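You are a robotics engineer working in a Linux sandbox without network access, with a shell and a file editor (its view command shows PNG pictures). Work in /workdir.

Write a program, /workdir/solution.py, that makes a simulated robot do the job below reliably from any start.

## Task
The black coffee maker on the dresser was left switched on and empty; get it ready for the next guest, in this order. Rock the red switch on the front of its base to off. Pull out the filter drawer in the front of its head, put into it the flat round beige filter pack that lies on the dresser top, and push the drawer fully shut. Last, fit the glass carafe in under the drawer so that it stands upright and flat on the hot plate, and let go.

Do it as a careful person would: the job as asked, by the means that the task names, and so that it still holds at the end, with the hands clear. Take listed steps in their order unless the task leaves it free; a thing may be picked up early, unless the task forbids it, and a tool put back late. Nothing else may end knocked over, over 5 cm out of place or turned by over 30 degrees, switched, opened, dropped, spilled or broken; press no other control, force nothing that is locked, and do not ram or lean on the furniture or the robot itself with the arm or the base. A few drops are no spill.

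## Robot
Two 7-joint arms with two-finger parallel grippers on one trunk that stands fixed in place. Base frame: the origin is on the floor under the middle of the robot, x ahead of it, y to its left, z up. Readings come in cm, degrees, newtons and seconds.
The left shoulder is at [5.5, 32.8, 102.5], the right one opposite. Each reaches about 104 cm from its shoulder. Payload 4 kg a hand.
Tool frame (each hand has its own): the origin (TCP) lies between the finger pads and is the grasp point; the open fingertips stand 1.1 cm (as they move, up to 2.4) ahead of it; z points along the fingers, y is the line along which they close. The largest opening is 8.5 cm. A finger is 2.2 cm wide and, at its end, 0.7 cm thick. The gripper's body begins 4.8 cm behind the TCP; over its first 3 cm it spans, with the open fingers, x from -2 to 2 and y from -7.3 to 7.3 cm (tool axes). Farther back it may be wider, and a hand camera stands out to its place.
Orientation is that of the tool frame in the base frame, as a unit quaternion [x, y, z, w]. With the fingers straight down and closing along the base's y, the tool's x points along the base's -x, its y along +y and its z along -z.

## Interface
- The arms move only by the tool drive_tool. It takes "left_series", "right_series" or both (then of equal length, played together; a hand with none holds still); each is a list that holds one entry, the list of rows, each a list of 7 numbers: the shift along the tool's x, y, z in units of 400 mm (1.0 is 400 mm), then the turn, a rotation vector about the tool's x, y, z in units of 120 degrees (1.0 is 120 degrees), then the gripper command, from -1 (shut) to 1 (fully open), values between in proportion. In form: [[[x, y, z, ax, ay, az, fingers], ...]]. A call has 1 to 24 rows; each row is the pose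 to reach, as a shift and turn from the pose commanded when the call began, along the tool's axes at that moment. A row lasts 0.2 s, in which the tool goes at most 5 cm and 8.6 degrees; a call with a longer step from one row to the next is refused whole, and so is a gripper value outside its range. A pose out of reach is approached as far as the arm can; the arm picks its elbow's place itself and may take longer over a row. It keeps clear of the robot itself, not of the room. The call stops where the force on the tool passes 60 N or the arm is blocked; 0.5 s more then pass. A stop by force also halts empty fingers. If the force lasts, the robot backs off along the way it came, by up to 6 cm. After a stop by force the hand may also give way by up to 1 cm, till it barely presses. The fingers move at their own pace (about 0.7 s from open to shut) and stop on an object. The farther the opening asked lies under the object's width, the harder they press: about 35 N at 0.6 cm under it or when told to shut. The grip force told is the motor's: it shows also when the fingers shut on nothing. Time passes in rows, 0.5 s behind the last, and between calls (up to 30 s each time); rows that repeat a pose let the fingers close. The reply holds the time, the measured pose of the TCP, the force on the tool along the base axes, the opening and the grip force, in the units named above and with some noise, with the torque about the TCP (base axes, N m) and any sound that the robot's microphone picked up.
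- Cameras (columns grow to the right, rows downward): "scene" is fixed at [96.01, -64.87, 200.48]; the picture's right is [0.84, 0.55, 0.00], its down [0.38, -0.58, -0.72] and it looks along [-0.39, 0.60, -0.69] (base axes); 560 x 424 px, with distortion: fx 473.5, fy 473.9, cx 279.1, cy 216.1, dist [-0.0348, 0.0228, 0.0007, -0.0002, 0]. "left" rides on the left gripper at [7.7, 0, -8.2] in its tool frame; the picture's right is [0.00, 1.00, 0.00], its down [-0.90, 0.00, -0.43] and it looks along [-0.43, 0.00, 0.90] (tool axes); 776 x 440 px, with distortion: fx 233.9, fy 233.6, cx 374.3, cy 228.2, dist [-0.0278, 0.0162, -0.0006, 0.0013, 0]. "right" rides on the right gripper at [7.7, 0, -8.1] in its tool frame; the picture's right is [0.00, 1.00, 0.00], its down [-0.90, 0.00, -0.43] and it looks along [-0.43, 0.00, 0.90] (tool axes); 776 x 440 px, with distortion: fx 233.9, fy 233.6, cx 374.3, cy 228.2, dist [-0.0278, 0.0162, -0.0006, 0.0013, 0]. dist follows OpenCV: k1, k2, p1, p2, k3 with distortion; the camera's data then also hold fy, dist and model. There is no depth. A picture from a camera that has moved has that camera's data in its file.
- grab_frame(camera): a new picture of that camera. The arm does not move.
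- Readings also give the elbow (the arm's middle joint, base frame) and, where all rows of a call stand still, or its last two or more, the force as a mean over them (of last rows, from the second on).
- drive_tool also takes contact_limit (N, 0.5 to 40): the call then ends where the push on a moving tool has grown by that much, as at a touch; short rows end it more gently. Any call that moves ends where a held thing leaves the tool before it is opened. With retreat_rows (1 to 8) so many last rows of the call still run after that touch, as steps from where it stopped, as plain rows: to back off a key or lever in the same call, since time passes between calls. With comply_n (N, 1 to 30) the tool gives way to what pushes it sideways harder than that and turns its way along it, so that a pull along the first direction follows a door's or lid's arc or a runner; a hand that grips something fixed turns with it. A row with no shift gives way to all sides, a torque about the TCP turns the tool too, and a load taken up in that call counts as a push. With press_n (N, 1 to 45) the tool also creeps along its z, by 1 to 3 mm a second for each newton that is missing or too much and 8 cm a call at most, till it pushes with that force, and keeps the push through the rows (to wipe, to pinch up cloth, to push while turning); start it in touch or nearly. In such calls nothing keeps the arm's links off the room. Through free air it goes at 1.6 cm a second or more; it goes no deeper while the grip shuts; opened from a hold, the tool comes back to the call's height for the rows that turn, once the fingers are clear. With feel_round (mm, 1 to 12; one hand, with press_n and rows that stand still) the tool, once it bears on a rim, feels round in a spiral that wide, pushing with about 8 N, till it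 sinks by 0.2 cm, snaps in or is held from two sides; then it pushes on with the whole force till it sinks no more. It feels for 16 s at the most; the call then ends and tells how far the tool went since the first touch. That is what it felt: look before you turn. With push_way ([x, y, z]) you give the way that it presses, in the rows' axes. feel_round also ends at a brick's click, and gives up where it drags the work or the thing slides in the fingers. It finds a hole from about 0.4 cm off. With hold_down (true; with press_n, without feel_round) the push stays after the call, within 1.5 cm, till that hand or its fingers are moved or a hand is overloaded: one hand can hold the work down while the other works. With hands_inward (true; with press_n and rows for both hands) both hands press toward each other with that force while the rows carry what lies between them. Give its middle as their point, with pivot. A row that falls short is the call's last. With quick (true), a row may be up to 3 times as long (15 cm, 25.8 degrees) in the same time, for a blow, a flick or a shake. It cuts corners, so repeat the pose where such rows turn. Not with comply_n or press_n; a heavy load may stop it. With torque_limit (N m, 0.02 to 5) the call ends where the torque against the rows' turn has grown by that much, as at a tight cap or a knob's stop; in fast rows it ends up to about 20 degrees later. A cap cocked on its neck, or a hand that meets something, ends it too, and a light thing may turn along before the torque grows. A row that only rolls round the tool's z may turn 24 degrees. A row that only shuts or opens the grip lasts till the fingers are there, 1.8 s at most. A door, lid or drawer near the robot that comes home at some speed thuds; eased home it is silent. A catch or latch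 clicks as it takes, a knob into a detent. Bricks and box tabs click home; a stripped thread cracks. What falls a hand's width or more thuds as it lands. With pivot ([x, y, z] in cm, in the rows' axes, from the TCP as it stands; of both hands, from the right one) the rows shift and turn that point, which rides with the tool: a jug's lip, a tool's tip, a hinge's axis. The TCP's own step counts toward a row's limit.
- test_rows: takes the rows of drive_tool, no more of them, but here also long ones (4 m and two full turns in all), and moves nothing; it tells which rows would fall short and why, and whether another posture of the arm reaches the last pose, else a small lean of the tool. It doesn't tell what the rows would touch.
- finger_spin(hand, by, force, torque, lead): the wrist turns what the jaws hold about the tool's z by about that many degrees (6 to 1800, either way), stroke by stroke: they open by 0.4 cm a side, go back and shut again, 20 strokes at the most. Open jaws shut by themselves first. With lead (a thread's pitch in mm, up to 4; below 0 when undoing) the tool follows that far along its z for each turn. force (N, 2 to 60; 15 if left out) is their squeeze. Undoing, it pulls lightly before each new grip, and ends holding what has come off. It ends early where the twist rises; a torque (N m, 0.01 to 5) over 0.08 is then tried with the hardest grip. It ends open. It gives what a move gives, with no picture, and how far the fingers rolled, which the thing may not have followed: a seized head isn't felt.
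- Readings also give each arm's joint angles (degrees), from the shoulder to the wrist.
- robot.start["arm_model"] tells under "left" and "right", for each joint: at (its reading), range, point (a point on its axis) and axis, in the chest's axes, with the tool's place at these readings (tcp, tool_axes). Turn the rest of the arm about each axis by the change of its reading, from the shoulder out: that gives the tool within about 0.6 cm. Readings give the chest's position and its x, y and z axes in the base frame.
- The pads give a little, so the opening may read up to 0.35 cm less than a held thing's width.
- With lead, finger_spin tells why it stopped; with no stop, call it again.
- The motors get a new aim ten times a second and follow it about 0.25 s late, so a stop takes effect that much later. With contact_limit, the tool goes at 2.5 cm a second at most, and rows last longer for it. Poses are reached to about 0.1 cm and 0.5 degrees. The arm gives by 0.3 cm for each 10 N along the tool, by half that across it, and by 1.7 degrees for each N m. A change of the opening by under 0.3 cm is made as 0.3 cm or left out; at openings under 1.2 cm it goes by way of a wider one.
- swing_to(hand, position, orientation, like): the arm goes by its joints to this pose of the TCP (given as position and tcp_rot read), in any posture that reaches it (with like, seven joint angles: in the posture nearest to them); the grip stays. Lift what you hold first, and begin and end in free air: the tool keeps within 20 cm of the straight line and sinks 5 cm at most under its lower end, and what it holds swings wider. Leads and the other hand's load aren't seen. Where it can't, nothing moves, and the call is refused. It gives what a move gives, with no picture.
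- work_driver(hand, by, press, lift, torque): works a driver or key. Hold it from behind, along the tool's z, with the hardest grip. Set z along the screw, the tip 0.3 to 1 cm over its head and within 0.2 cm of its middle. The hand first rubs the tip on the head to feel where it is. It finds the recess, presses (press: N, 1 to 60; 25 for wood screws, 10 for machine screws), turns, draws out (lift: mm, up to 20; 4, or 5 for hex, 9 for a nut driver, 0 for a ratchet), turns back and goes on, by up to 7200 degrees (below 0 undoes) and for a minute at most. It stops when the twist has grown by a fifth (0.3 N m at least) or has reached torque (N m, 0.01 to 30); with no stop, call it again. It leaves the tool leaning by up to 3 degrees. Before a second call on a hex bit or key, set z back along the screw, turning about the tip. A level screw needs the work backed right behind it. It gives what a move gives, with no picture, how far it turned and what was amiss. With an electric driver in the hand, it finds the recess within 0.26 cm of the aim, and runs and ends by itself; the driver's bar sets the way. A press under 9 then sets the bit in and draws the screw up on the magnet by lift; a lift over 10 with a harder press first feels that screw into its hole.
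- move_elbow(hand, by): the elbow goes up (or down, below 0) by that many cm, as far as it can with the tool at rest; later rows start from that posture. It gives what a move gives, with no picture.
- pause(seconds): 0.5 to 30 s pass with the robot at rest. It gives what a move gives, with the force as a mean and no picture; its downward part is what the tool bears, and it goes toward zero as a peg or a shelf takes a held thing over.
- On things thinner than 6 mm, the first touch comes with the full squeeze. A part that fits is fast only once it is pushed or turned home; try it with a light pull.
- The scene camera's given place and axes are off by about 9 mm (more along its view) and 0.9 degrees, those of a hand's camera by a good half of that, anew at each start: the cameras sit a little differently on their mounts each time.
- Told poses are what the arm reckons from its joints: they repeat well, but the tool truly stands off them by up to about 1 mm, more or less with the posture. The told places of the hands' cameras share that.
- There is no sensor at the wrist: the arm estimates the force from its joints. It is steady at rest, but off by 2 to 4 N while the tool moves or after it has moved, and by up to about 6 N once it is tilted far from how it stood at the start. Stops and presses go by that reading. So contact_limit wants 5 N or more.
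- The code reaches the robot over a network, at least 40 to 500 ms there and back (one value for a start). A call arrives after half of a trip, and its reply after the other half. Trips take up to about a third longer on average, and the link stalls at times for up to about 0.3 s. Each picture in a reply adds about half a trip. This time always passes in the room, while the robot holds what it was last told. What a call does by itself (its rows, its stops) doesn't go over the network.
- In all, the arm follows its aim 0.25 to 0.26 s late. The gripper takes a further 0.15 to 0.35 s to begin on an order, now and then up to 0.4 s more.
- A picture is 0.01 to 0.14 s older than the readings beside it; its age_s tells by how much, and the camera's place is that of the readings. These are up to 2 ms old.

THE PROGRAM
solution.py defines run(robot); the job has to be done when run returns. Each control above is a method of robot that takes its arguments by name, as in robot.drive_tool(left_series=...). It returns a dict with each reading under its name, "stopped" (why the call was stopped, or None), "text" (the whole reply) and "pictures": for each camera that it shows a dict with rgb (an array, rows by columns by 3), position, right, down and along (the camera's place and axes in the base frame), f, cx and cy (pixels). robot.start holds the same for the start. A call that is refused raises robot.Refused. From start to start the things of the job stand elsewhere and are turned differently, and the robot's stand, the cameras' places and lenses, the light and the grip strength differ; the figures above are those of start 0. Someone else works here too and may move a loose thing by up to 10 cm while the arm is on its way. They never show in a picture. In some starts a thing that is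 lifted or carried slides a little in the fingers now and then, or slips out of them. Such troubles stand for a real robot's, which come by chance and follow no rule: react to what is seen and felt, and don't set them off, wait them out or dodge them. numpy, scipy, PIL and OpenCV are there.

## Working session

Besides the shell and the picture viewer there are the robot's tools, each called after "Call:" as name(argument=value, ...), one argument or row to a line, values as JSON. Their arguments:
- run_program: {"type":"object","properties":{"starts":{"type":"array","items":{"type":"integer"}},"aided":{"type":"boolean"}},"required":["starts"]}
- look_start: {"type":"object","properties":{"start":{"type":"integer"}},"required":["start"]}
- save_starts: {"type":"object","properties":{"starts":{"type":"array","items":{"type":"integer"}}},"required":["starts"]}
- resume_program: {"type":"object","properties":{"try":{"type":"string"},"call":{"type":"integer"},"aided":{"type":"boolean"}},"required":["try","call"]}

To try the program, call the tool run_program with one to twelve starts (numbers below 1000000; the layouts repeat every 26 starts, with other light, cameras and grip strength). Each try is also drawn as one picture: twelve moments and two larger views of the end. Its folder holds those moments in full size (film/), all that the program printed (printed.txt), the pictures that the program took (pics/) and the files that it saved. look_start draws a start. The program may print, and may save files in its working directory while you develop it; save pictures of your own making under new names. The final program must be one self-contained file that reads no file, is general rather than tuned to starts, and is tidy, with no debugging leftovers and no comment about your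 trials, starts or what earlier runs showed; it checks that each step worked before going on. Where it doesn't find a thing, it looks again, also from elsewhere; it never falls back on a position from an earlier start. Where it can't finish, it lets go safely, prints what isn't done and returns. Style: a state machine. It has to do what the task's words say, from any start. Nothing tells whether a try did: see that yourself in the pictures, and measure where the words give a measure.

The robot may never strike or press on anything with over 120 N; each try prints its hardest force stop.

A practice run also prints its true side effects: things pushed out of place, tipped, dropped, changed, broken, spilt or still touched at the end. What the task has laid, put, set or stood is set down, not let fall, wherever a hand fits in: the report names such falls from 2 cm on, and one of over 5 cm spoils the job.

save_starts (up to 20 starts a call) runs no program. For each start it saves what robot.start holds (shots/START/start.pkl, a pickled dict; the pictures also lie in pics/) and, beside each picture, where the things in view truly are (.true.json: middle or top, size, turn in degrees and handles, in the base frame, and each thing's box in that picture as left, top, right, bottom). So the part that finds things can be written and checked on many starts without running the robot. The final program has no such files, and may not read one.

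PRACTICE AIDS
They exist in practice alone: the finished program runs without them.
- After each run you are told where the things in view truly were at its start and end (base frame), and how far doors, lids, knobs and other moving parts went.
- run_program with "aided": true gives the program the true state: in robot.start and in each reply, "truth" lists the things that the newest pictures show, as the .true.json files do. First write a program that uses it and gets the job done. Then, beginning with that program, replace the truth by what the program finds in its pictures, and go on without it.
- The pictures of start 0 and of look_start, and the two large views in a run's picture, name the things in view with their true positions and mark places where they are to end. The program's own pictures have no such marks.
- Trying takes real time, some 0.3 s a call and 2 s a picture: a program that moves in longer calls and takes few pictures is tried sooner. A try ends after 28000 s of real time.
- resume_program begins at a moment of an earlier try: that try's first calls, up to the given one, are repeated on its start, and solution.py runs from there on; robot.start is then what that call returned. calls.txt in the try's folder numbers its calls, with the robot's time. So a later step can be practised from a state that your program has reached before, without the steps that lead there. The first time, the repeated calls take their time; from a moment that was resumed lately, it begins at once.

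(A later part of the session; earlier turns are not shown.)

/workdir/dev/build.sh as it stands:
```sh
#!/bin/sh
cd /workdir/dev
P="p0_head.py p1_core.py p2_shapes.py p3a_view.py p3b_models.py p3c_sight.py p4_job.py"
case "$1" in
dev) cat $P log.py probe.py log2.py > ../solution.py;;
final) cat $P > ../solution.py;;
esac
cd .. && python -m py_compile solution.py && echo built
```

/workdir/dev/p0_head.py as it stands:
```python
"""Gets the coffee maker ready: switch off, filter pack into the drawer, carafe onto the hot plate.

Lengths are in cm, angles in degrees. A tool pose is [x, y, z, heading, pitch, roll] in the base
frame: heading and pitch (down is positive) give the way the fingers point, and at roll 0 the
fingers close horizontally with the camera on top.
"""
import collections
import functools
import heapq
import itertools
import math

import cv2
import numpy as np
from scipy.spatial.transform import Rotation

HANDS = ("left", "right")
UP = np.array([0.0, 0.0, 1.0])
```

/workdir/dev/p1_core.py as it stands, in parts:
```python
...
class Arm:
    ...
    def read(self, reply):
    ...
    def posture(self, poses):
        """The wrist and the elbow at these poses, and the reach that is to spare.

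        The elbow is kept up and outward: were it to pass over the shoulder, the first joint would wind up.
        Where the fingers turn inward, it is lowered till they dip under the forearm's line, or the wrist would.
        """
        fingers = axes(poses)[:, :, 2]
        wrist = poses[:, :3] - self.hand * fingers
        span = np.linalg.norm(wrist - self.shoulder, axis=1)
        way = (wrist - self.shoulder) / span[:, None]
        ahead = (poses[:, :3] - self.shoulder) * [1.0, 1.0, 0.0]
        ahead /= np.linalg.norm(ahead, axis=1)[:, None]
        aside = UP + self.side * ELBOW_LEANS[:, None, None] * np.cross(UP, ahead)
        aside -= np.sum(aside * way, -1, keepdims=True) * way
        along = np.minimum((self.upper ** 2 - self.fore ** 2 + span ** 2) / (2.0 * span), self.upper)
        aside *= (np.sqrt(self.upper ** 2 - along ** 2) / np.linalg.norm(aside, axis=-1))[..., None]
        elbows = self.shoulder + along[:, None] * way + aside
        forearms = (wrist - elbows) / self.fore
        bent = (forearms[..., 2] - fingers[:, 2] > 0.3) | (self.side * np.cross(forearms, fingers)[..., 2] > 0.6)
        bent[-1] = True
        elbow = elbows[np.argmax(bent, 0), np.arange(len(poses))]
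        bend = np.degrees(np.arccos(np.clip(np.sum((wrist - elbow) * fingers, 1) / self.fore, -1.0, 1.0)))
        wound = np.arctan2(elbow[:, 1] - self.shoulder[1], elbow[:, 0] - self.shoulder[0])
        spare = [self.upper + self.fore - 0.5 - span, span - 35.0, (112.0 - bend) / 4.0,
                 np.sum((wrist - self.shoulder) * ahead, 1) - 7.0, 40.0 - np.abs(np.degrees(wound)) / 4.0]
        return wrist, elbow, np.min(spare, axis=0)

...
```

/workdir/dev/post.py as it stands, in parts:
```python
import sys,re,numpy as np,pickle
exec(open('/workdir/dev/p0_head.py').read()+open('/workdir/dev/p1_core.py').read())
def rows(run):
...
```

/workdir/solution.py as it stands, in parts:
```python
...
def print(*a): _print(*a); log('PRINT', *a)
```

```bash
cd /workdir && cat dev/p4_job.py | sed -n 1,360p
```

```text
# ---------------------------------------------------------------- the job

STAND_OFF = 6.0                         # the hand looks from this far back before it closes in
LEAST_CLEARANCE = 0.15
PACK_GAP, TAB_GAP, HANDLE_GAP = 2.0 * PACK_RADIUS, 7.0, 2.7
HANDLE_GRIP, BAR_GRIP, OVER_GLASS = (-HANDLE_REACH, 0.0, 5.8), (1.3 - HANDLE_REACH, 0.0, HANDLE_HEIGHT), 180
CARRY_LIFT, ENTRY_LIFT, ENTRY_X = 1.7, PLATE_TOP + 1.1, -14.5
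ENTRY_STAGES = ENTRY_X, -11.0, -7.7, -4.0, 0.0
STROKE_CHANGES = (0.0, 0.0), (0.0, 0.25), (0.2, 0.25), (-0.2, 0.35), (0.1, 0.55)
SETBACKS_PER_STEP, MOST_STEPS = 6, 70
SWITCH, LOAD, SHUT, FIT = ("switch the coffee maker off", "put the filter pack into the drawer",
                           "shut the drawer", "stand the carafe on the hot plate")

Plan = collections.namedtuple("Plan", "score arm choice")


def lowest_corner(point, heading, pitch, gap):
    """The pose that brings the lower corner of the fingertips to a point."""
    return aim(point, (heading, pitch, 0.0), (-FINGER_HALF_WIDTH, 0.0, finger_tip(gap)))


def pack_grasp(pack, heading, pitch):
    """The fingers on both ends of a diameter, their corners just over what the pack lies on."""
    return lowest_corner(pack.origin + 0.1 * UP + 0.35 * level(heading), heading, pitch, PACK_GAP)


def handle_grasp(carafe, slant, pitch):
    """The fingers on the upright bar of the handle, turned by slant from pointing at the glass.

    At the slant OVER_GLASS they reach over the glass and take the handle's top bar instead.
    """
    grip = BAR_GRIP if slant == OVER_GLASS else HANDLE_GRIP
    return aim(carafe.at(grip), (wrap(carafe.yaw + slant), pitch, 0.0), (0.0, 0.0, 1.1))


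def load_balls(pose, centres, radius):
    """Balls round points of the room, as a load of the tool at this pose."""
    local = (np.atleast_2d(centres) - pose[:3]) @ axes(pose)
    return np.column_stack([local, np.full(len(local), radius)])


class Job:
    """The state machine. Each state is a method that checks its own result and returns the next state."""

    def __init__(self, robot):
        self.robot, self.sight = robot, Sight(robot)
        self.arms = [Arm(robot, name) for name in HANDS]
        self.arm = self.arms[0]                 # the one at work; the other rests
        self.ill_placed = set()                 # arms that get few views of the machine
        self.rest_bodies, self.extra_weight = {}, 0.0
        self.held, self.pack_pitch = None, None
        self.setbacks = collections.Counter()
        self.to_do = [SWITCH, LOAD, SHUT, FIT]

    def run(self):
        state = self.unfold
        for _ in range(MOST_STEPS):
            try:
                state = state()
            except (Setback, self.robot.Refused) as trouble:
                print("%s: %s" % (state.__name__, trouble))
                self.setbacks[state.__name__] += 1
                self.attempt(self.let_go)
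                if self.setbacks[state.__name__] > SETBACKS_PER_STEP:
                    break
                if self.setbacks[state.__name__] % 3 == 0 and state != self.unfold:
                    self.attempt(self.unwind)
                self.attempt(self.look)
            if state is None:
                break
        self.attempt(self.let_go)
        self.attempt(self.rest)
        print("Not done: " + "; ".join(self.to_do) if self.to_do else "The coffee maker is ready.")

    def attempt(self, action):
        try:
            action()
        except (Setback, self.robot.Refused) as trouble:
            print("%s: %s" % (action.__name__, trouble))

    def done(self, step):
        """Ticks a step off and returns the state for the next."""
        self.to_do.remove(step)
        return self.next_step()

    def next_step(self):
        states = {SWITCH: self.switch_off, LOAD: self.load_pack, SHUT: self.shut_drawer, FIT: self.fit_carafe}
        return states[self.to_do[0]] if self.to_do else self.review

    # ------------------------------------------------------------ getting about

    def other(self, arm):
        return self.arms[1 - self.arms.index(arm)]

    def solids(self, out=None):
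        sight = self.sight
        solids = collections.defaultdict(list)
        if sight.maker:
            solids.update(dresser=dresser_solids(sight.maker), room=room_solids(sight.maker),
                          base=base_solids(sight.maker), head=head_solids(sight.maker),
                          drawer=drawer_solids(sight.maker, sight.out if out is None else out))
        if sight.pack and self.held != "pack" and LOAD in self.to_do:
            solids.update(pack=pack_solids(sight.pack))
        if sight.carafe and self.held != "carafe":
            solids.update(glass=glass_solids(sight.carafe), handle=handle_solids(sight.carafe))
        return solids

    def only(self, *names):
        solids = self.solids()
        return [solid for name in names for solid in solids[name]]

    def obstacles(self, arm, *left_out, out=None):
        """What an arm has to mind when its turn comes, but for the named solids."""
        other = self.other(arm)
        body = other.body() if arm is self.arm else self.rest_bodies[other.name]
        return [body] + [solid for name, solids in self.solids(out).items() if name not in left_out for solid in solids]

    def best(self, choices, rate, arms=None):
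        """The arm and the choice that rate best, or None. rate gives a clearance and a penalty."""
        plans = []
        for arm, choice in itertools.product(arms or self.arms, choices):
            clearance, penalty = rate(arm, *choice)
            if clearance > LEAST_CLEARANCE:
                penalty += 0.4 * (arm is not self.arm) + 5.0 * (arm in self.ill_placed)
                plans.append(Plan(min(clearance, 1.5) - penalty, arm, choice))
        return max(plans, key=lambda plan: plan.score, default=None)

    def take_turn(self, plan, purpose):
        """Makes the plan's arm the working one and returns the plan's choice."""
        if plan is None:
            raise Setback("no hand has room to " + purpose)
        if plan.arm is not self.arm:
            self.rest()
            self.arm = plan.arm
        self.calibrate()
        return plan.choice

    def travel(self, goal, gap=None):
        """Sets the fingers and goes to a pose through free air."""
        arm = self.arm
        if gap is not None and abs(gap - arm.opening) > 0.1:
            arm.grip(gap)
        arm.follow(arm.route(goal, self.obstacles(arm)))

    def carry(self, goal, solids, flat=False):
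        """Goes to a pose with the load over the dresser's top all the way."""
        arm, maker = self.arm, self.sight.maker

        def over_top(poses):
            spots = maker.local(poses[:, :3] + axes(poses) @ arm.load[:, :3].mean(0))
            return (spots[:, 0] > -24.0) & (spots[:, 1] > -37.0)
        arm.follow(arm.route(goal, solids, flat, over_top), step=2.2, turn=5.5)

    def release(self, gap):
        self.arm.grip(gap)
        self.held, self.arm.load = None, NO_LOAD

    def rest_pose(self, arm):
        return np.r_[arm.shoulder + [40.0, 2.0 * arm.side, 44.0], -10.0 * arm.side, 25.0, 0.0]

    def rest(self):
        self.travel(self.rest_pose(self.arm))

    def unwind(self):
        """Brings the working arm back into the posture that it began with."""
        self.rest()
        self.arm.swing(self.rest_pose(self.arm))

    def let_go(self):
        """Sets down what the hand holds, and draws the hand back from whatever it is at."""
        arm, sight = self.arm, self.sight
        if self.held and arm.gripping:
            self.attempt(self.set_carafe_aside if self.held == "carafe" else self.set_pack_aside)
        if self.held and arm.gripping:
            arm.feel(shifted(arm.pose, -25.0 * UP), step=0.5)
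        close = self.held or arm.gripping or arm.clearance(arm.pose, self.obstacles(arm)) < 1.0
        if self.held == "carafe":
            x, y, _, turn = self.held_spot()
            sight.carafe = sight.maker.moved([x, y, PLATE_TOP if x > -5.0 and abs(y) < 5.0 else 0.0, turn])
        elif self.held == "pack":
            sight.pack = None
        self.release(arm.gap + 2.0 if arm.gripping else arm.opening)
        if close:
            arm.move(backed(arm.pose, STAND_OFF), step=1.5)

    # ------------------------------------------------------------ looking

    def look(self):
        self.sight.look(self.arm, self.held)

    def look_from(self, spots):
        """Looks from the first of these spots [x, y, z, turn, pitch] of the machine's frame that is free."""
        maker, arm = self.sight.maker, self.arm
        for x, y, z, turn, pitch in spots:
            pose = np.r_[maker.at([x, y, z]), maker.yaw + turn, pitch, 0.0]
            if arm.clearance(pose, self.obstacles(arm)) > TRAVEL_MARGIN:
                self.travel(pose)
                self.look()
                break

    def calibrate(self):
        """Shows the machine to the working hand's camera from several sides, once, to learn how that camera sits."""
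        arm, sight, back = self.arm, self.sight, -self.sight.out
        if arm.name in sight.calibrated:
            return
        if arm.opening < FULL_GAP:
            arm.grip(FULL_GAP)
        sight.survey = views = []
        try:
            for side in (arm.side, -arm.side):
                self.look_from([(back - 19, 13 * side, 27, -35 * side, 30), (back - 22, 6 * side, 27, -18 * side, 30),
                                (back - 26, 3 * side, 27, -8 * side, 30), (back - 22, -6 * side, 27, 5 * side, 20)])
            self.look_from([(back - 19, 0, 19, 0, 15), (back - 22, 0, 22, 0, 20)])
        finally:
            sight.survey = None
        if len(views) < 2 - (arm in self.ill_placed):
            self.ill_placed.add(arm)
            raise Setback("the machine does not show well enough to the %s hand's camera" % arm.name)
        sight.calibrated.add(arm.name)

    def search(self, name):
        """Looks for a thing till it is seen: from over where it was, then from ever other places."""
        sight = self.sight
        places = [[(-24, y, 27, turn, 40), (-27, y, 30, turn, 30), (-27, y / 2, 30, turn / 2, 25)]
                  for y, turn in ((0, 0), (-16, 0), (12, -10), (-22, -20), (-12, 25), (8, 20))]
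        known = sight.pack if name == "pack" else sight.carafe
        if known:
            x, y, _ = sight.maker.local(known.origin)
            places.insert(0, [(x - 10, y, 26, 0, 48), (x - 15, y, 28, 0, 40)])
        looks = [self.look] + [functools.partial(self.look_from, spots) for spots in places]
        for look in looks + [functools.partial(sight.look, self.other(self.arm)), sight.look]:
            look()
            if name in sight.seen:
                return
        raise Setback("the %s is not to be seen" % name)

    def close_in(self, name, choose, grasp, gap):
        """Comes up to a loose thing in stages, with a fresh look at each, and returns the choice of grasp."""
        sight, stage, only_hidden = self.sight, 0, False
        for _ in range(12):
            if stage < 2:
                choice = choose()
            arm, thing = self.arm, getattr(sight, name)
            pose = grasp(thing, *choice[:2])
            high = backed(pose, STAND_OFF + 3.0)
            high[2] = max(high[2], sight.maker.origin[2] + 15.0)
            if stage == 0 and arm.clearance(high, self.obstacles(arm), gap=gap) > TRAVEL_MARGIN:
                self.travel(high, gap)
            elif stage < 2:
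                stage = 1
                self.travel(backed(pose, STAND_OFF), gap)
            else:
                arm.go(backed(pose, 3.4), step=1.5)
            self.look()
            if name not in sight.seen and not only_hidden:
                if stage:
                    arm.go(backed(pose, STAND_OFF), step=1.5)
                self.search(name)
                stage, only_hidden = 0, math.dist(thing.origin, getattr(sight, name).origin) < 0.7
            elif stage and math.dist(grasp(getattr(sight, name), *choice[:2])[:3], pose[:3]) > 1.0:
                stage, only_hidden = 1, False
            elif stage == 2:
                return choice
            else:
                stage += 1
        raise Setback("the %s does not stay in one place" % name)

    # ------------------------------------------------------------ states: the start

    def unfold(self):
        """Raises both hands to where they overlook the dresser."""
        for arm in self.arms:
            if arm.name not in self.rest_bodies:
                arm.drive([(arm.position + np.array([-6.0, 0.0, 11.0]) * share, arm.rotation)
                           for share in (0.25, 0.5, 0.75, 1.0)])
                arm.swing(self.rest_pose(arm))
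                self.rest_bodies[arm.name] = arm.body()
        return self.find_maker

    def find_maker(self):
        for turn in (0.0, 55.0, -30.0):
            for arm in self.arms:
                if turn:
                    arm.go(self.rest_pose(arm) + [0.0, 0.0, 0.0, turn * arm.side, 0.0, 0.0])
                self.sight.look(arm)
                if turn:
                    arm.go(self.rest_pose(arm))
            if self.sight.maker:
                self.arm = min(self.arms, key=lambda arm: np.linalg.norm(self.sight.maker.origin - arm.shoulder))
                return self.find_things
        raise Setback("the coffee maker is not to be seen")

    def find_things(self):
        self.calibrate()
        for name in ("carafe", "pack"):
            if name not in self.sight.found:
                self.search(name)
        return self.next_step()

    # ------------------------------------------------------------ states: the switch

    def rocker_stroke(self, turn, pitch, ahead=0.0, deeper=0.0):
        """From the stand-off onto the rocker's upper ledge, then down and out, which rocks its top forward."""
        maker = self.sight.maker
        x = -6.65 + ahead - 0.4 * abs(math.sin(math.radians(turn)))
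        points = ((x, 3.0), (x, 2.1), (x - 0.35, 1.55 - deeper), (x - 1.3, 2.0))
        poses = [lowest_corner(maker.at([px, ROCKER[1], pz]), maker.yaw + turn, pitch, 0.0) for px, pz in points]
        return [backed(poses[0], STAND_OFF - 1.0)] + poses

    def plan_switch(self, *left_out):
        def rate(arm, turn, pitch):
            solids = self.obstacles(arm, "base", *left_out)
            return (arm.clearance(self.rocker_stroke(turn, pitch), solids, gap=0.0, touch=self.only("base")),
                    abs(turn) / 25.0 + abs(pitch - 30.0) / 15.0)
        return self.best(list(itertools.product(range(-50, 51, 10), (25, 30, 35))), rate)

    def switch_off(self):
        if self.plan_switch() is None:
            if self.plan_switch("pack"):
                return self.shift_pack
            if self.plan_switch("pack", "glass", "handle"):
                return self.shift_carafe
        sight, tries = self.sight, self.setbacks["switch_off"]
        turn, pitch = self.take_turn(self.plan_switch(), "press the switch")
        self.look_from([(-17, -4, 15, turn, pitch)])
        choice = self.take_turn(self.plan_switch(), "press the switch")
        self.travel(self.rocker_stroke(*choice)[0], gap=0.0)
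        self.look()
        if not tries or sight.lamp_on is not False:
            start, over, on, rocked, free = self.rocker_stroke(*choice, *STROKE_CHANGES[tries % len(STROKE_CHANGES)])
            self.arm.go(over, step=1.5)
            self.arm.go(on, rocked, step=0.2)
            self.arm.go(free, start, step=1.5)
            self.look()
        for spot in ((-19, 0, 19, 0, 25), (-20, 9, 20, -25, 30), (-20, -9, 20, 25, 30)):
            if sight.lamp_on is None:
                self.look_from([spot])
        if sight.lamp_on is not False:
            raise Setback("the lamp has not gone out")
        return self.done(SWITCH)

    # ------------------------------------------------------------ states: the drawer

    def tab_grasp(self, maker, out, pitch):
        return aim(maker.at([TAB_FRONT + 1.9 - out, 0.0, TAB_HEIGHT]), (maker.yaw, pitch, 0.0),
                   (0.0, 0.0, finger_tip(TAB_WIDTH)))

    def slide_drawer(self, goal):
        """Takes the drawer by its tab and draws it to one of its stops, in stages, watching that the machine stays."""
        sight = self.sight

        def rate(arm, pitch):
            way = [self.tab_grasp(sight.maker, out, pitch) for out in (0.0, DRAWER_TRAVEL + STAND_OFF)]
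            return arm.clearance(way, self.obstacles(arm, "drawer", "head"), gap=TAB_GAP), abs(pitch - 12.0) / 20.0
        pitch, = self.take_turn(self.best([(12,), (20,), (28,)], rate), "take the drawer's tab")
        arm = self.arm
        self.travel(self.tab_grasp(sight.maker, sight.out + STAND_OFF, pitch), TAB_GAP)
        self.look()
```

```bash
cd /workdir && cat dev/p4_job.py | sed -n 361,700p
```

```text
        stood = sight.maker
        arm.go(self.tab_grasp(stood, sight.out, pitch), step=1.5)
        arm.grip(0.0)
        if abs(arm.gap - TAB_WIDTH) > 0.6:
            raise Setback("the fingers missed the drawer's tab")
        stops, unloaded, slid = np.linspace(sight.out, goal + 0.35 if goal else -0.65, 4), arm.force[2], 0.0
        for before, out in zip(stops, stops[1:]):
            # The machine is light: weight on the tab keeps it from sliding, but too much would tip it forward.
            weight = np.interp(out, (3.0, DRAWER_TRAVEL), (8.0, 3.0)) if out > before else 9.0
            arm.bear_along(self.tab_grasp(stood, out - slid, pitch), unloaded + weight + self.extra_weight)
            sight.out = float(np.clip(out, 0.0, DRAWER_TRAVEL))
            self.look()
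            slid = stood.local(sight.maker.origin)[0]
            if abs(slid) > 1.5:
                arm.go(shifted(arm.pose, -slid * level(stood.yaw)), step=0.5)
                sight.maker, self.extra_weight = stood, min(self.extra_weight + 2.0, 6.0)
                raise Setback("the machine slides instead of its drawer")
        arm.grip(TAB_GAP)
        arm.move(self.tab_grasp(stood, goal + STAND_OFF, pitch))
        arm.trim()

    def open_drawer(self):
        self.slide_drawer(DRAWER_TRAVEL)
        self.look()
        if self.sight.out < DRAWER_TRAVEL - 0.5:
            raise Setback("the drawer is not fully out")
        return self.load_pack

    def shut_drawer(self):
        self.slide_drawer(0.0)
        side = self.arm.side
        self.look_from([(-15, 11 * way, 22, -45 * way, 30) for way in (side, -side)] + [(-17, 0, 24, 0, 30)])
        if self.sight.out > 0.3:
            raise Setback("the drawer is not fully shut")
        return self.shift_pack if LOAD in self.to_do else self.done(SHUT)

    # ------------------------------------------------------------ states: the filter pack

    def drawer_entry(self, turn, pitch):
        """Along the drawer's diagonal, where the fingers have most room: over it, at its rim, deep, and deepest."""
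        maker = self.sight.maker
        heading, lean = maker.yaw + turn, math.radians(pitch)
        room = DRAWER_HALF_WIDTH * math.sqrt(2.0) - PACK_RADIUS
        ahead = min(room - 0.85 - 2.0 * FINGER_HALF_WIDTH * math.sin(lean), 0.85)
        depth = min((ahead + room - 1.15) * math.tan(lean), 3.3)
        middle = maker.at([-max(self.sight.out, DRAWER_TRAVEL - 0.5), 0.0, DRAWER_RIM])
        return [lowest_corner(middle + along * level(heading) + rise * UP, heading, pitch - less, PACK_GAP)
                for along, rise, less in ((-1.5, 2.5, 7), (0.1, 0.0, 4), (ahead, 0.8 - depth, 1), (ahead, -depth, 0))]

    def plan_entry(self, arm):
        def rate(arm, turn, pitch):
            solids, way = self.obstacles(arm, "drawer", "head", "pack"), self.drawer_entry(turn, pitch)
            return arm.clearance(way, solids, gap=PACK_GAP, touch=self.only("head"), load=NO_LOAD), -pitch / 8.0
        return self.best(list(itertools.product((-45, 45), range(30, 53))), rate, [arm])

    def plan_pack(self, *left_out, out=None):
        pack, maker = self.sight.pack, self.sight.maker
        entries = {arm: self.plan_entry(arm) for arm in self.arms}
        support = ("dresser",) if maker.local(pack.origin)[2] < 1.0 else ("dresser", "base", "head")

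        def rate(arm, heading, pitch):
            grasp = pack_grasp(pack, heading, pitch)
            way = [backed(grasp, STAND_OFF), grasp, shifted(grasp, 0.8 * UP)]
            solids = self.obstacles(arm, "pack", *support, *left_out, out=out)
            clearance = min(arm.clearance(way, solids, gap=FULL_GAP),
                            arm.clearance(grasp, [], gap=FULL_GAP, touch=self.only(*support)) + 1.0)
            penalty = abs(heading - bearing(pack.origin - arm.shoulder)) / 60.0 + (pitch - 30.0) / 15.0
            return clearance, penalty - (entries[arm].choice[1] / 8.0 if entries[arm] else 0.0)
        return self.best(list(itertools.product(maker.yaw + np.arange(-80, 81, 10), (30, 36, 44))), rate)

    def take_pack(self):
        choice = self.close_in("pack", lambda: self.take_turn(self.plan_pack(), "take the pack"), pack_grasp, FULL_GAP)
        arm, pack = self.arm, self.sight.pack
        grasp = pack_grasp(pack, *choice)
        arm.go(shifted(grasp, 1.5 * UP - 0.5 * level(choice[0])), step=1.0)
        if arm.feel(shifted(grasp, 0.5 * UP)):
            raise Setback("a finger came down on the pack")
        arm.feel(shifted(grasp, -0.8 * UP), step=0.15)
        sinking = (finger_tip(PACK_GAP) - finger_tip(FULL_GAP)) * math.sin(math.radians(choice[1]))
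        grasp[2] += np.clip(arm.position[2] + sinking - grasp[2], -0.4, 0.3)
        arm.go(grasp)
        arm.pinch(PACK_GAP + 0.6, PACK_GAP - 0.7)
        if not arm.gripping or abs(arm.gap - PACK_GAP) > 0.55:
            arm.grip(FULL_GAP)
            raise Setback("the fingers missed the pack")
        self.held, self.pack_pitch = "pack", choice[1]
        ring = [pack.at([0.0, 0.0, PACK_HEIGHT / 2.0]) + 2.8 * level(angle) for angle in range(0, 360, 30)]
        arm.load = load_balls(grasp, ring, 0.9)
        arm.go(shifted(grasp, 0.8 * UP), step=0.5)
        if not arm.gripping:
            raise Setback("the pack did not come up")

    def set_pack_aside(self):
        """Lays the held pack on a free spot beside the drawer's way."""
        arm, maker = self.arm, self.sight.maker
        solids = self.obstacles(arm, "dresser", out=DRAWER_TRAVEL)

        def pose(x, y, turn):
            return pack_grasp(Place(maker.at([x, y, 0.0])), maker.yaw + turn, self.pack_pitch)

        def rate(arm, x, y, turn):
            way = [pose(x, y, turn), backed(pose(x, y, turn), STAND_OFF)]
            return arm.clearance(way, solids, gap=FULL_GAP) - 1.0, np.linalg.norm(way[0][:3] - arm.position) / 15.0
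        plan = self.best(list(itertools.product((-14, -19), (11, 15, -11, -15), (-45, -20, 0, 20, 45))), rate, [arm])
        if plan is None:
            raise Setback("there is no free spot for the pack")
        spot = pose(*plan.choice)
        self.carry(shifted(spot, 0.8 * UP), self.obstacles(arm))
        arm.feel(spot)
        self.release(FULL_GAP)
        self.sight.pack = Place(maker.at([*plan.choice[:2], 0.0]))
        arm.go(backed(spot, STAND_OFF), step=1.5)
        self.look()

    def shift_pack(self):
        """Takes the pack from where it is in the way, or would be out of reach under the open drawer."""
        if self.sight.pack is None:
            self.search("pack")
        if self.plan_pack() is None and self.plan_pack("glass", "handle"):
            return self.shift_carafe
        self.take_pack()
        self.set_pack_aside()
        return self.next_step()

    def pack_in_drawer(self):
        """Whether the pack lies in the drawer. If it is thought to, it has to show there."""
        sight = self.sight

        def off_floor():
            return np.abs(sight.maker.local(sight.pack.origin) - [-sight.out, 0.0, DRAWER_FLOOR])
        if sight.pack is None or (off_floor()[2] < 3.0 and "pack" not in sight.seen):
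            self.search("pack")
        if off_floor()[2] < 3.0 and off_floor().max() > 2.0:
            sight.pack = None
            raise Setback("the pack lies askew in the drawer")
        return off_floor()[2] < 3.0

    def load_pack(self):
        sight = self.sight
        if not self.pack_in_drawer():
            if self.plan_pack(out=DRAWER_TRAVEL) is None:
                if self.plan_pack(out=0.0):
                    return self.shut_drawer if sight.out > 1.0 else self.shift_pack
                if self.plan_pack("glass", "handle", out=0.0):
                    return self.shift_carafe
            if sight.out < DRAWER_TRAVEL - 0.5:
                return self.open_drawer
            self.take_pack()
            self.lower_pack()
            if not self.pack_in_drawer():
                raise Setback("the pack does not lie in the drawer")
        return self.done(LOAD)

    def lower_pack(self):
        arm, sight = self.arm, self.sight
        choice = self.take_turn(self.plan_entry(arm), "reach into the drawer")
        self.carry(self.drawer_entry(*choice)[0], self.obstacles(arm))
        self.look()
        over, rim, deep, deepest = self.drawer_entry(*choice)
        arm.go(rim, step=0.7)
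        if arm.feel(deep, step=0.5) or arm.feel(deepest):
            arm.go(shifted(arm.pose, 0.15 * UP))
        if arm.position[2] > rim[2] - 0.6:
            arm.go(over, step=1.0)
            raise Setback("the pack does not go down into the drawer")
        self.release(arm.gap + 0.45)
        sight.pack = Place(sight.maker.at([-sight.out, 0.0, DRAWER_FLOOR]))
        arm.go(rim, over, step=1.0)
        self.look()

    # ------------------------------------------------------------ states: the carafe

    def plan_carafe(self, to_plate):
        """The grasp of the handle, and how the carafe is turned on the plate if it is to go there at once."""
        carafe, maker, plans = self.sight.carafe, self.sight.maker, []
        for arm in self.arms:
            solids, glass = self.obstacles(arm, "glass", "handle"), self.only("glass")

            def rate(arm, slant, pitch, turn):
                spots = (ENTRY_X, 0, CARRY_LIFT), (ENTRY_X, 0, ENTRY_LIFT), (0, 0, ENTRY_LIFT), (0, 0, PLATE_TOP)
                way = [handle_grasp(maker.moved([*spot, turn]), slant, pitch) for spot in spots]
                room = arm.clearance(way + [backed(way[-1], STAND_OFF)], solids, gap=HANDLE_GAP) if to_plate else 1.5
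                return room, penalty + (turn / 90.0) ** 2
            grasps = list(itertools.product([*range(-90, 91, 10), -85, -75, 75, 85], (14, 22, 32)))
            for slant, pitch in grasps + ([] if to_plate else [(OVER_GLASS, 40), (OVER_GLASS, 46)]):
                grasp = handle_grasp(carafe, slant, pitch)
                lifted = shifted(grasp, CARRY_LIFT * UP)
                room = min(arm.clearance([backed(grasp, STAND_OFF), grasp], solids + glass, gap=HANDLE_GAP),
                           arm.clearance(lifted, solids, gap=2.0 * HANDLE_RADIUS))
                spare = arm.posture(lifted[None])[2][0]
                if min(room, spare) > LEAST_CLEARANCE and abs(wrap(grasp[3] - maker.yaw)) < 110.0:
                    penalty = (slant / 80.0) ** 2 + abs(pitch - 20.0) / 30.0 - min(room, 1.5) - min(spare / 5.0, 0.4)
                    penalty += (wrap(grasp[3] - bearing(carafe.origin - arm.shoulder)) / 70.0) ** 2
                    turns = [turn for turn in range(-75, 76, 15) if abs(turn + slant) <= 50] if to_plate else [0]
                    plans.append(self.best([(slant, pitch, turn) for turn in turns], rate, [arm]))
        return max(filter(None, plans), key=lambda plan: plan.score, default=None)

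    def take_carafe(self, to_plate):
        """Grips the handle and lifts the carafe just off the dresser; returns the turn planned for the plate."""
        choice = self.close_in("carafe", lambda: self.take_turn(self.plan_carafe(to_plate), "take the carafe"),
                               handle_grasp, HANDLE_GAP)
        arm, sight = self.arm, self.sight
        grasp = handle_grasp(sight.carafe, *choice[:2])
        arm.go(grasp, step=0.8)
        arm.grip(0.0)
        if not 0.7 < arm.gap < 1.8:
            arm.grip(HANDLE_GAP)
            raise Setback("the fingers missed the handle")
        self.held, sight.hang = "carafe", hang_of(sight.carafe, grasp)
        arm.go(shifted(grasp, (CARRY_LIFT if self.held_spot()[2] < 1.0 else ENTRY_LIFT - PLATE_TOP) * UP), step=0.5)
        self.draw_carafe_out()
        return choice[2]

    def held_spot(self):
        """Where the held carafe is in the machine's frame: x, y, z and its turn."""
        maker, carafe = self.sight.maker, hanging(self.arm, self.sight.hang)
        return *maker.local(carafe.origin), wrap(carafe.yaw - maker.yaw)

    def held_at(self, *spot):
        """The hand's pose with the carafe, as it hangs now, upright at such a spot."""
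        return holding(self.sight.maker.moved(spot), self.sight.hang)

    def watch_carafe(self):
        """Looks how the carafe hangs, so that the next moves make up for any slip."""
        self.look()
        if "carafe" not in self.sight.seen:
            raise Setback("the carafe does not show in the fingers")
        origin, _, _, above = self.sight.hang
        self.arm.load = np.array([[*origin + 6.0 * (above - origin), CARAFE_RADIUS]])

    def bring_carafe(self, *spots):
        """Moves the carafe gently from spot to spot, upright; tells whether it met something."""
        arm, way = self.arm, [self.held_at(*spot) for spot in spots]
        if arm.distances(way, self.obstacles(arm), load=NO_LOAD)[:, :-1].min() < 0.0:
            raise Setback("the carafe hangs too far askew in the fingers")
        return arm.feel(*way, step=0.5)

    def draw_carafe_out(self):
        """Brings the held carafe upright, low over the dresser and away from the machine."""
        x, y, z, _ = self.held_spot()
        if z > CARRY_LIFT + 0.3 and x > ENTRY_X + 1.0 and abs(y) < 10.0:
            self.arm.go(shifted(self.arm.pose, (ENTRY_X - x) * level(self.sight.maker.yaw)), step=1.0)
        self.watch_carafe()
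        (x, y, _, turn), solids = self.held_spot(), self.obstacles(self.arm, "dresser")

        def rate(arm, ahead, aside):
            pose = self.held_at(x + ahead, y + aside, CARRY_LIFT, turn)
            return arm.clearance(pose, solids), math.hypot(ahead, aside) / 4.0
        plan = self.best(list(itertools.product((0.0, -2.0, 2.0), repeat=2)), rate, [self.arm])
        ahead, aside = plan.choice if plan else (0.0, 0.0)
        self.bring_carafe((x + ahead, y + aside, CARRY_LIFT, turn))

    def carry_solids(self):
        """The obstacles for a carafe that is carried low: what lies on the dresser counts as tall."""
        solids = self.obstacles(self.arm, "dresser", "pack") + base_solids(self.sight.maker, 8.0)
        return solids + (pack_solids(self.sight.pack, 6.0) if LOAD in self.to_do and self.sight.pack else [])

    def set_carafe_down(self, x, y, z, turn):
        """Lowers the carafe till it stands at a spot, lets go of it and draws the hand back."""
        self.watch_carafe()
        self.bring_carafe((x, y, z + 0.7, turn), (x, y, z - 0.15, turn))
        x, y, _, turn = self.held_spot()
        self.release(HANDLE_GAP)
        self.sight.carafe = self.sight.maker.moved([x, y, z, turn])
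        self.arm.go(backed(self.arm.pose, STAND_OFF), step=1.2)
        self.look()

    def set_carafe_aside(self):
        """Stands the held carafe on a free spot, turned so that it is easy to take again."""
        self.draw_carafe_out()
        arm, solids, standing = self.arm, self.carry_solids(), self.obstacles(self.arm)

        def rate(arm, x, y, turn):
            pose = self.held_at(x, y, 0.0, turn)
            clearance = min(arm.clearance(shifted(pose, CARRY_LIFT * UP), solids) - 1.0,
                            arm.clearance([backed(pose, STAND_OFF), pose], standing, gap=HANDLE_GAP, load=NO_LOAD))
            return clearance, abs(turn) / 45.0 + np.linalg.norm(pose[:3] - arm.position) / 12.0
        spots = list(itertools.product((-4, -10, -16), (-30, -24, -18)))
        spots += [(ENTRY_X - 0.5, y) for y in (-8, 0) if self.to_do == [FIT]]
        plan = self.best([(*spot, turn) for spot in spots for turn in range(-135, 136, 15)], rate, [arm])
        if plan is None:
            raise Setback("there is no free spot for the carafe")
        x, y, turn = plan.choice
        self.carry(self.held_at(x, y, CARRY_LIFT, turn), solids, flat=True)
        self.set_carafe_down(x, y, 0.0, turn)

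    def shift_carafe(self):
        """Takes the carafe from where it is in the way, or turns its handle to where it can be held better."""
        self.take_carafe(to_plate=False)
        self.set_carafe_aside()
        return self.next_step()

    def carafe_on_plate(self):
        if "glass" not in self.sight.seen:
            self.search("glass")
        x, y, z = self.sight.maker.local(self.sight.carafe.origin)
        return math.hypot(x, y) < 0.9 and abs(z - PLATE_TOP) < 0.5

    def fit_carafe(self):
        if not self.carafe_on_plate():
            if self.plan_carafe(to_plate=True) is None:
                return self.shift_carafe
            turn = self.take_carafe(to_plate=True)
            self.carry(self.held_at(ENTRY_X, 0.0, CARRY_LIFT, turn), self.carry_solids(), flat=True)
            for before, x in zip(ENTRY_STAGES, ENTRY_STAGES[1:]):
                self.watch_carafe()
                if self.bring_carafe((before, 0.0, ENTRY_LIFT, turn), (x, 0.0, ENTRY_LIFT, turn)):
                    raise Setback("the carafe touches the machine")
            self.set_carafe_down(0.0, 0.0, PLATE_TOP, turn)
            if not self.carafe_on_plate():
                raise Setback("the carafe does not stand in the middle of the plate")
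        return self.done(FIT)

    # ------------------------------------------------------------ states: the end

    def review(self):
        """Looks from the front whether all still holds."""
        self.look_from([(-22, 0, 17, 0, 25), (-24, 0, 22, 0, 25)])
        undone = {SWITCH: self.sight.lamp_on, SHUT: self.sight.out > 0.3, FIT: not self.carafe_on_plate()}
        self.to_do = [step for step in undone if undone[step]]
        return self.next_step() if self.to_do else None


def run(robot):
    Job(robot).run()
```

```bash
cd /workdir && python - <<'E'
p='dev/p1_core.py'
s=open(p).read()
old="""        Where the fingers turn inward, it is lowered till they dip under the forearm's line, or the wrist would.
"""
new="""        It is lowered as far as is needed to keep the wrist bent, since a straight wrist flips over.
"""
assert old in s
open(p,'w').write(s.replace(old,new))
E
dev/build.sh final && awk 'length>120{print FILENAME": "FNR}' solution.py; python -m pyflakes solution.py 2>&1 | head; python - <<'E'
import ast,re,collections
src=open('/workdir/solution.py').read()
t=ast.parse(src)
names=set()
for n in ast.walk(t):
    if isinstance(n,(ast.FunctionDef,ast.ClassDef)): names.add(n.name)
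for n in t.body:
    if isinstance(n,ast.Assign):
        for x in ast.walk(n):
            if isinstance(x,ast.Name) and isinstance(x.ctx,ast.Store): names.add(x.id)
for n in sorted(names):
    if len(re.findall(r'\b'+n+r'\b',src))<2: print('unused',n)
E
cat dev/p2_shapes.py dev/p3b_models.py
```

```text
built
python3.13: No module named pyflakes


# ---------------------------------------------------------------- the shapes of the things
# Coffee maker: origin on the dresser top under the hot plate's middle, x into the machine, y to its left.

PLATE_TOP, MAKER_TOP = 2.5, 21.6
ROCKER = np.array([-7.15, -4.0, 1.35])      # the middle of the switch's face
LAMP = np.array([-6.4, 0.0, 1.1])
TAB_FRONT, TAB_HEIGHT, TAB_WIDTH = -7.8, 17.2, 5.0
DRAWER_TRAVEL, DRAWER_FLOOR, DRAWER_RIM, DRAWER_HALF_WIDTH = 10.0, 14.7, 19.5, 4.7
PACK_RADIUS, PACK_HEIGHT = 3.55, 1.4
# Carafe: origin under its axis, x away from its handle.
CARAFE_RADIUS, CARAFE_HEIGHT = 5.05, 9.8
HANDLE_REACH, HANDLE_HEIGHT, HANDLE_RADIUS = 8.55, 9.0, 0.6
FRAME_POINTS = np.vstack([np.zeros(3), np.eye(3)])


def dresser_solids(maker):
    return [Solid(maker, (-31, -150, -115), (60, 200, 0))]


def room_solids(maker):
    """The zones beside and behind the machine where the television and other things stand, and the wall."""
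    return [Solid(maker, (-5, 17, 0), (60, 200, 90)), Solid(maker, (-15, 40, 0), (60, 200, 4)),
            Solid(maker, (10, -45, 0), (60, 200, 12)), Solid(maker, (26, -150, 0), (60, 200, 120))]


def base_solids(maker, height=PLATE_TOP):
    return [Solid(maker, (-7.2, -6.5, 0), (14.7, 6.5, height))]


def head_solids(maker):
    return [Solid(maker, (5.4, -5.5, 0), (14.7, 5.5, 18.5)), Solid(maker, (-5.1, -6.2, 13.7), (7.3, 6.2, 20)),
            Solid(maker, (-5.8, -6.5, 19.8), (7.4, 6.5, MAKER_TOP))]


def drawer_solids(maker, out):
    return [Solid(maker, (-3.2 - out, -3.2, 14.4), (0, 3.2, DRAWER_RIM), 1.8),
            Solid(maker, (TAB_FRONT - out, -2.5, 16.8), (-out, 2.5, 17.6))]


def pack_solids(pack, height=PACK_HEIGHT):
    return [Solid(pack, (0, 0, 0), (0, 0, height), PACK_RADIUS + 0.2)]


def glass_solids(carafe):
    return [Solid(carafe, (0, 0, 0), (0, 0, 7.5), CARAFE_RADIUS), Solid(carafe, (0, 0, 0), (0, 0, CARAFE_HEIGHT), 4.5)]


def handle_solids(carafe):
    return [Solid(carafe, (-HANDLE_REACH, 0, 2.2), (0, 0, HANDLE_HEIGHT + HANDLE_RADIUS), HANDLE_RADIUS)]


def hang_of(carafe, pose):
    """How a carafe hangs in a hand at this pose: its origin and the ends of its three axes, in the tool frame."""
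    return (carafe.at(FRAME_POINTS) - pose[:3]) @ axes(pose)


def hanging(arm, hang):
    """The place of a carafe that hangs so in this arm's hand."""
    origin, ahead = arm.at(hang[:2])
    return Place(origin, bearing(ahead - origin))


def holding(carafe, hang):
    """The pose of the hand that brings a carafe that hangs so to this place, upright."""
    turn = carafe.axes @ (hang[1:] - hang[0])
    return pose_of(carafe.origin - turn @ hang[0], Rotation.from_matrix(turn))


# ---------------------------------------------------------------- how the things look

def finger_parts(gap):
    """The light upper faces of the fingers, in the tool frame."""
    tip, half = finger_tip(gap), gap / 2.0
    return [Part(box((1.17, side * (half + 0.14), tip - 3.79), (1.17, side * (half + 0.65), tip - 0.34)), BRIGHT, 0)
            for side in (-1, 1)]


def hand_parts(gap):
    """All of the hand that its camera sees."""
    tip, half = finger_tip(gap), gap / 2.0
    shapes = [box((-3, -4, -7), (3, 4, -4.9))]
    for side in (-1, 1):
        shapes += [box((-1.1, side * half, tip - 3.9), (1.1, side * (half + 1.2), tip - 0.1)),
                   np.vstack([box((-1.7, side * (half - 0.1), tip - 5.5), (1.7, side * (half + 2.8), tip - 4.0)),
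                              box((-2, side * 0.3, -8), (2, side * 7.5, -8))])]
    return [Part(corners, None, 0) for corners in shapes]


BODY_PARTS = [
    Part(np.vstack([box((-6.6, -6.05, 0), (14.5, 6.05, 0)), box((-5.9, -6.25, 1.85), (14.5, 6.25, 1.85))]), DARK, 0),
    Part(box((5.9, -5.92, 1), (7.7, 5.92, 20), 0.2), DARK, 0),
    Part(box((7.7, -5.6, 2), (14.3, 5.6, 18.4)), None, 0),
    Part(box((-4.8, 5.32, 13.83), (6, 6.06, 20), 0.2), DARK, 0),
    Part(box((-4.8, -6.06, 13.83), (6, -5.32, 20), 0.2), DARK, 0),
    Part(box((-5.56, -6.19, 20.04), (7.09, 6.19, 21.57), 0.34), DARK, 0),
    Part(box((-5.69, -6.37, 20.77), (7.3, 6.37, 21.07)), None, 0),
    Part(box((-5.69, -6.37, 20.77), (-5.49, 6.37, 21.07)), BRIGHT, 1),
    Part(box((-7.06, -5.06, 0.56), (-6.3, -2.89, 1.9)), RED, 1)]
DRAWER_PARTS = [
    Part(np.vstack([rings((2.1, 14.45), (2.3, 19.37), count=12) + corner
                    for corner in box((-2.62, -2.9, 0), (2.62, 2.9, 0))[::2]]), DARK, 0),
    Part(box((-7.75, -2.43, 16.77), (0, 2.43, 17.59), 0.2), DARK, 0)]
PACK_PARTS = [Part(rings((3.78, 0.74), (2.4, PACK_HEIGHT)), PALE, 0)]
GLASS_PARTS = [Part(rings((3.97, 0.0), (4.55, 0.68), (5.1, 1.92), (5.05, 5.9), (4.65, 7.76)), FAINT, 0),
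               Part(rings((4.65, 7.76), (4.16, 9.7)), FAINT, 1), Part(rings((4.14, 9.76)), FAINT, 2)]
HANDLE_LINE = [(-4.27, 0, 9.03), (-7.55, 0, 8.87), (-8.56, 0, 7.89), (-8.3, 0, 2.54)]
HANDLE_PARTS = [Part(rod(first, last, 0.57), BLACK, 3) for first, last in zip(HANDLE_LINE, HANDLE_LINE[1:])]
CARAFE_PARTS = GLASS_PARTS + HANDLE_PARTS


def maker_parts(out):
    return BODY_PARTS + [part._replace(corners=part.corners - [out, 0.0, 0.0]) for part in DRAWER_PARTS]


def arcs(*rows):
    """Points, points just ahead of them and colours on level arcs round -x: (radius, height, half angle, colour)."""
    pieces = []
    for radius, height, half, colour in rows:
        angles = np.radians(180.0 - np.arange(7.5 - half, half, 15.0))
        pieces.append(np.hstack([np.column_stack([radius * np.cos(at), radius * np.sin(at), np.full(len(at), height)])
                                 for at in (angles, angles - 0.01)] + [np.tile(colour, (len(angles), 1))]))
    return np.split(np.vstack(pieces), 3, axis=1)


PACK_ARCS = arcs((3.78, 0.74, 180, PALE))
CARAFE_ARCS = arcs((4.14, 9.76, 180, FAINT), (4.65, 7.76, 75, FAINT), (5.0, 1.7, 90, PALE))
```

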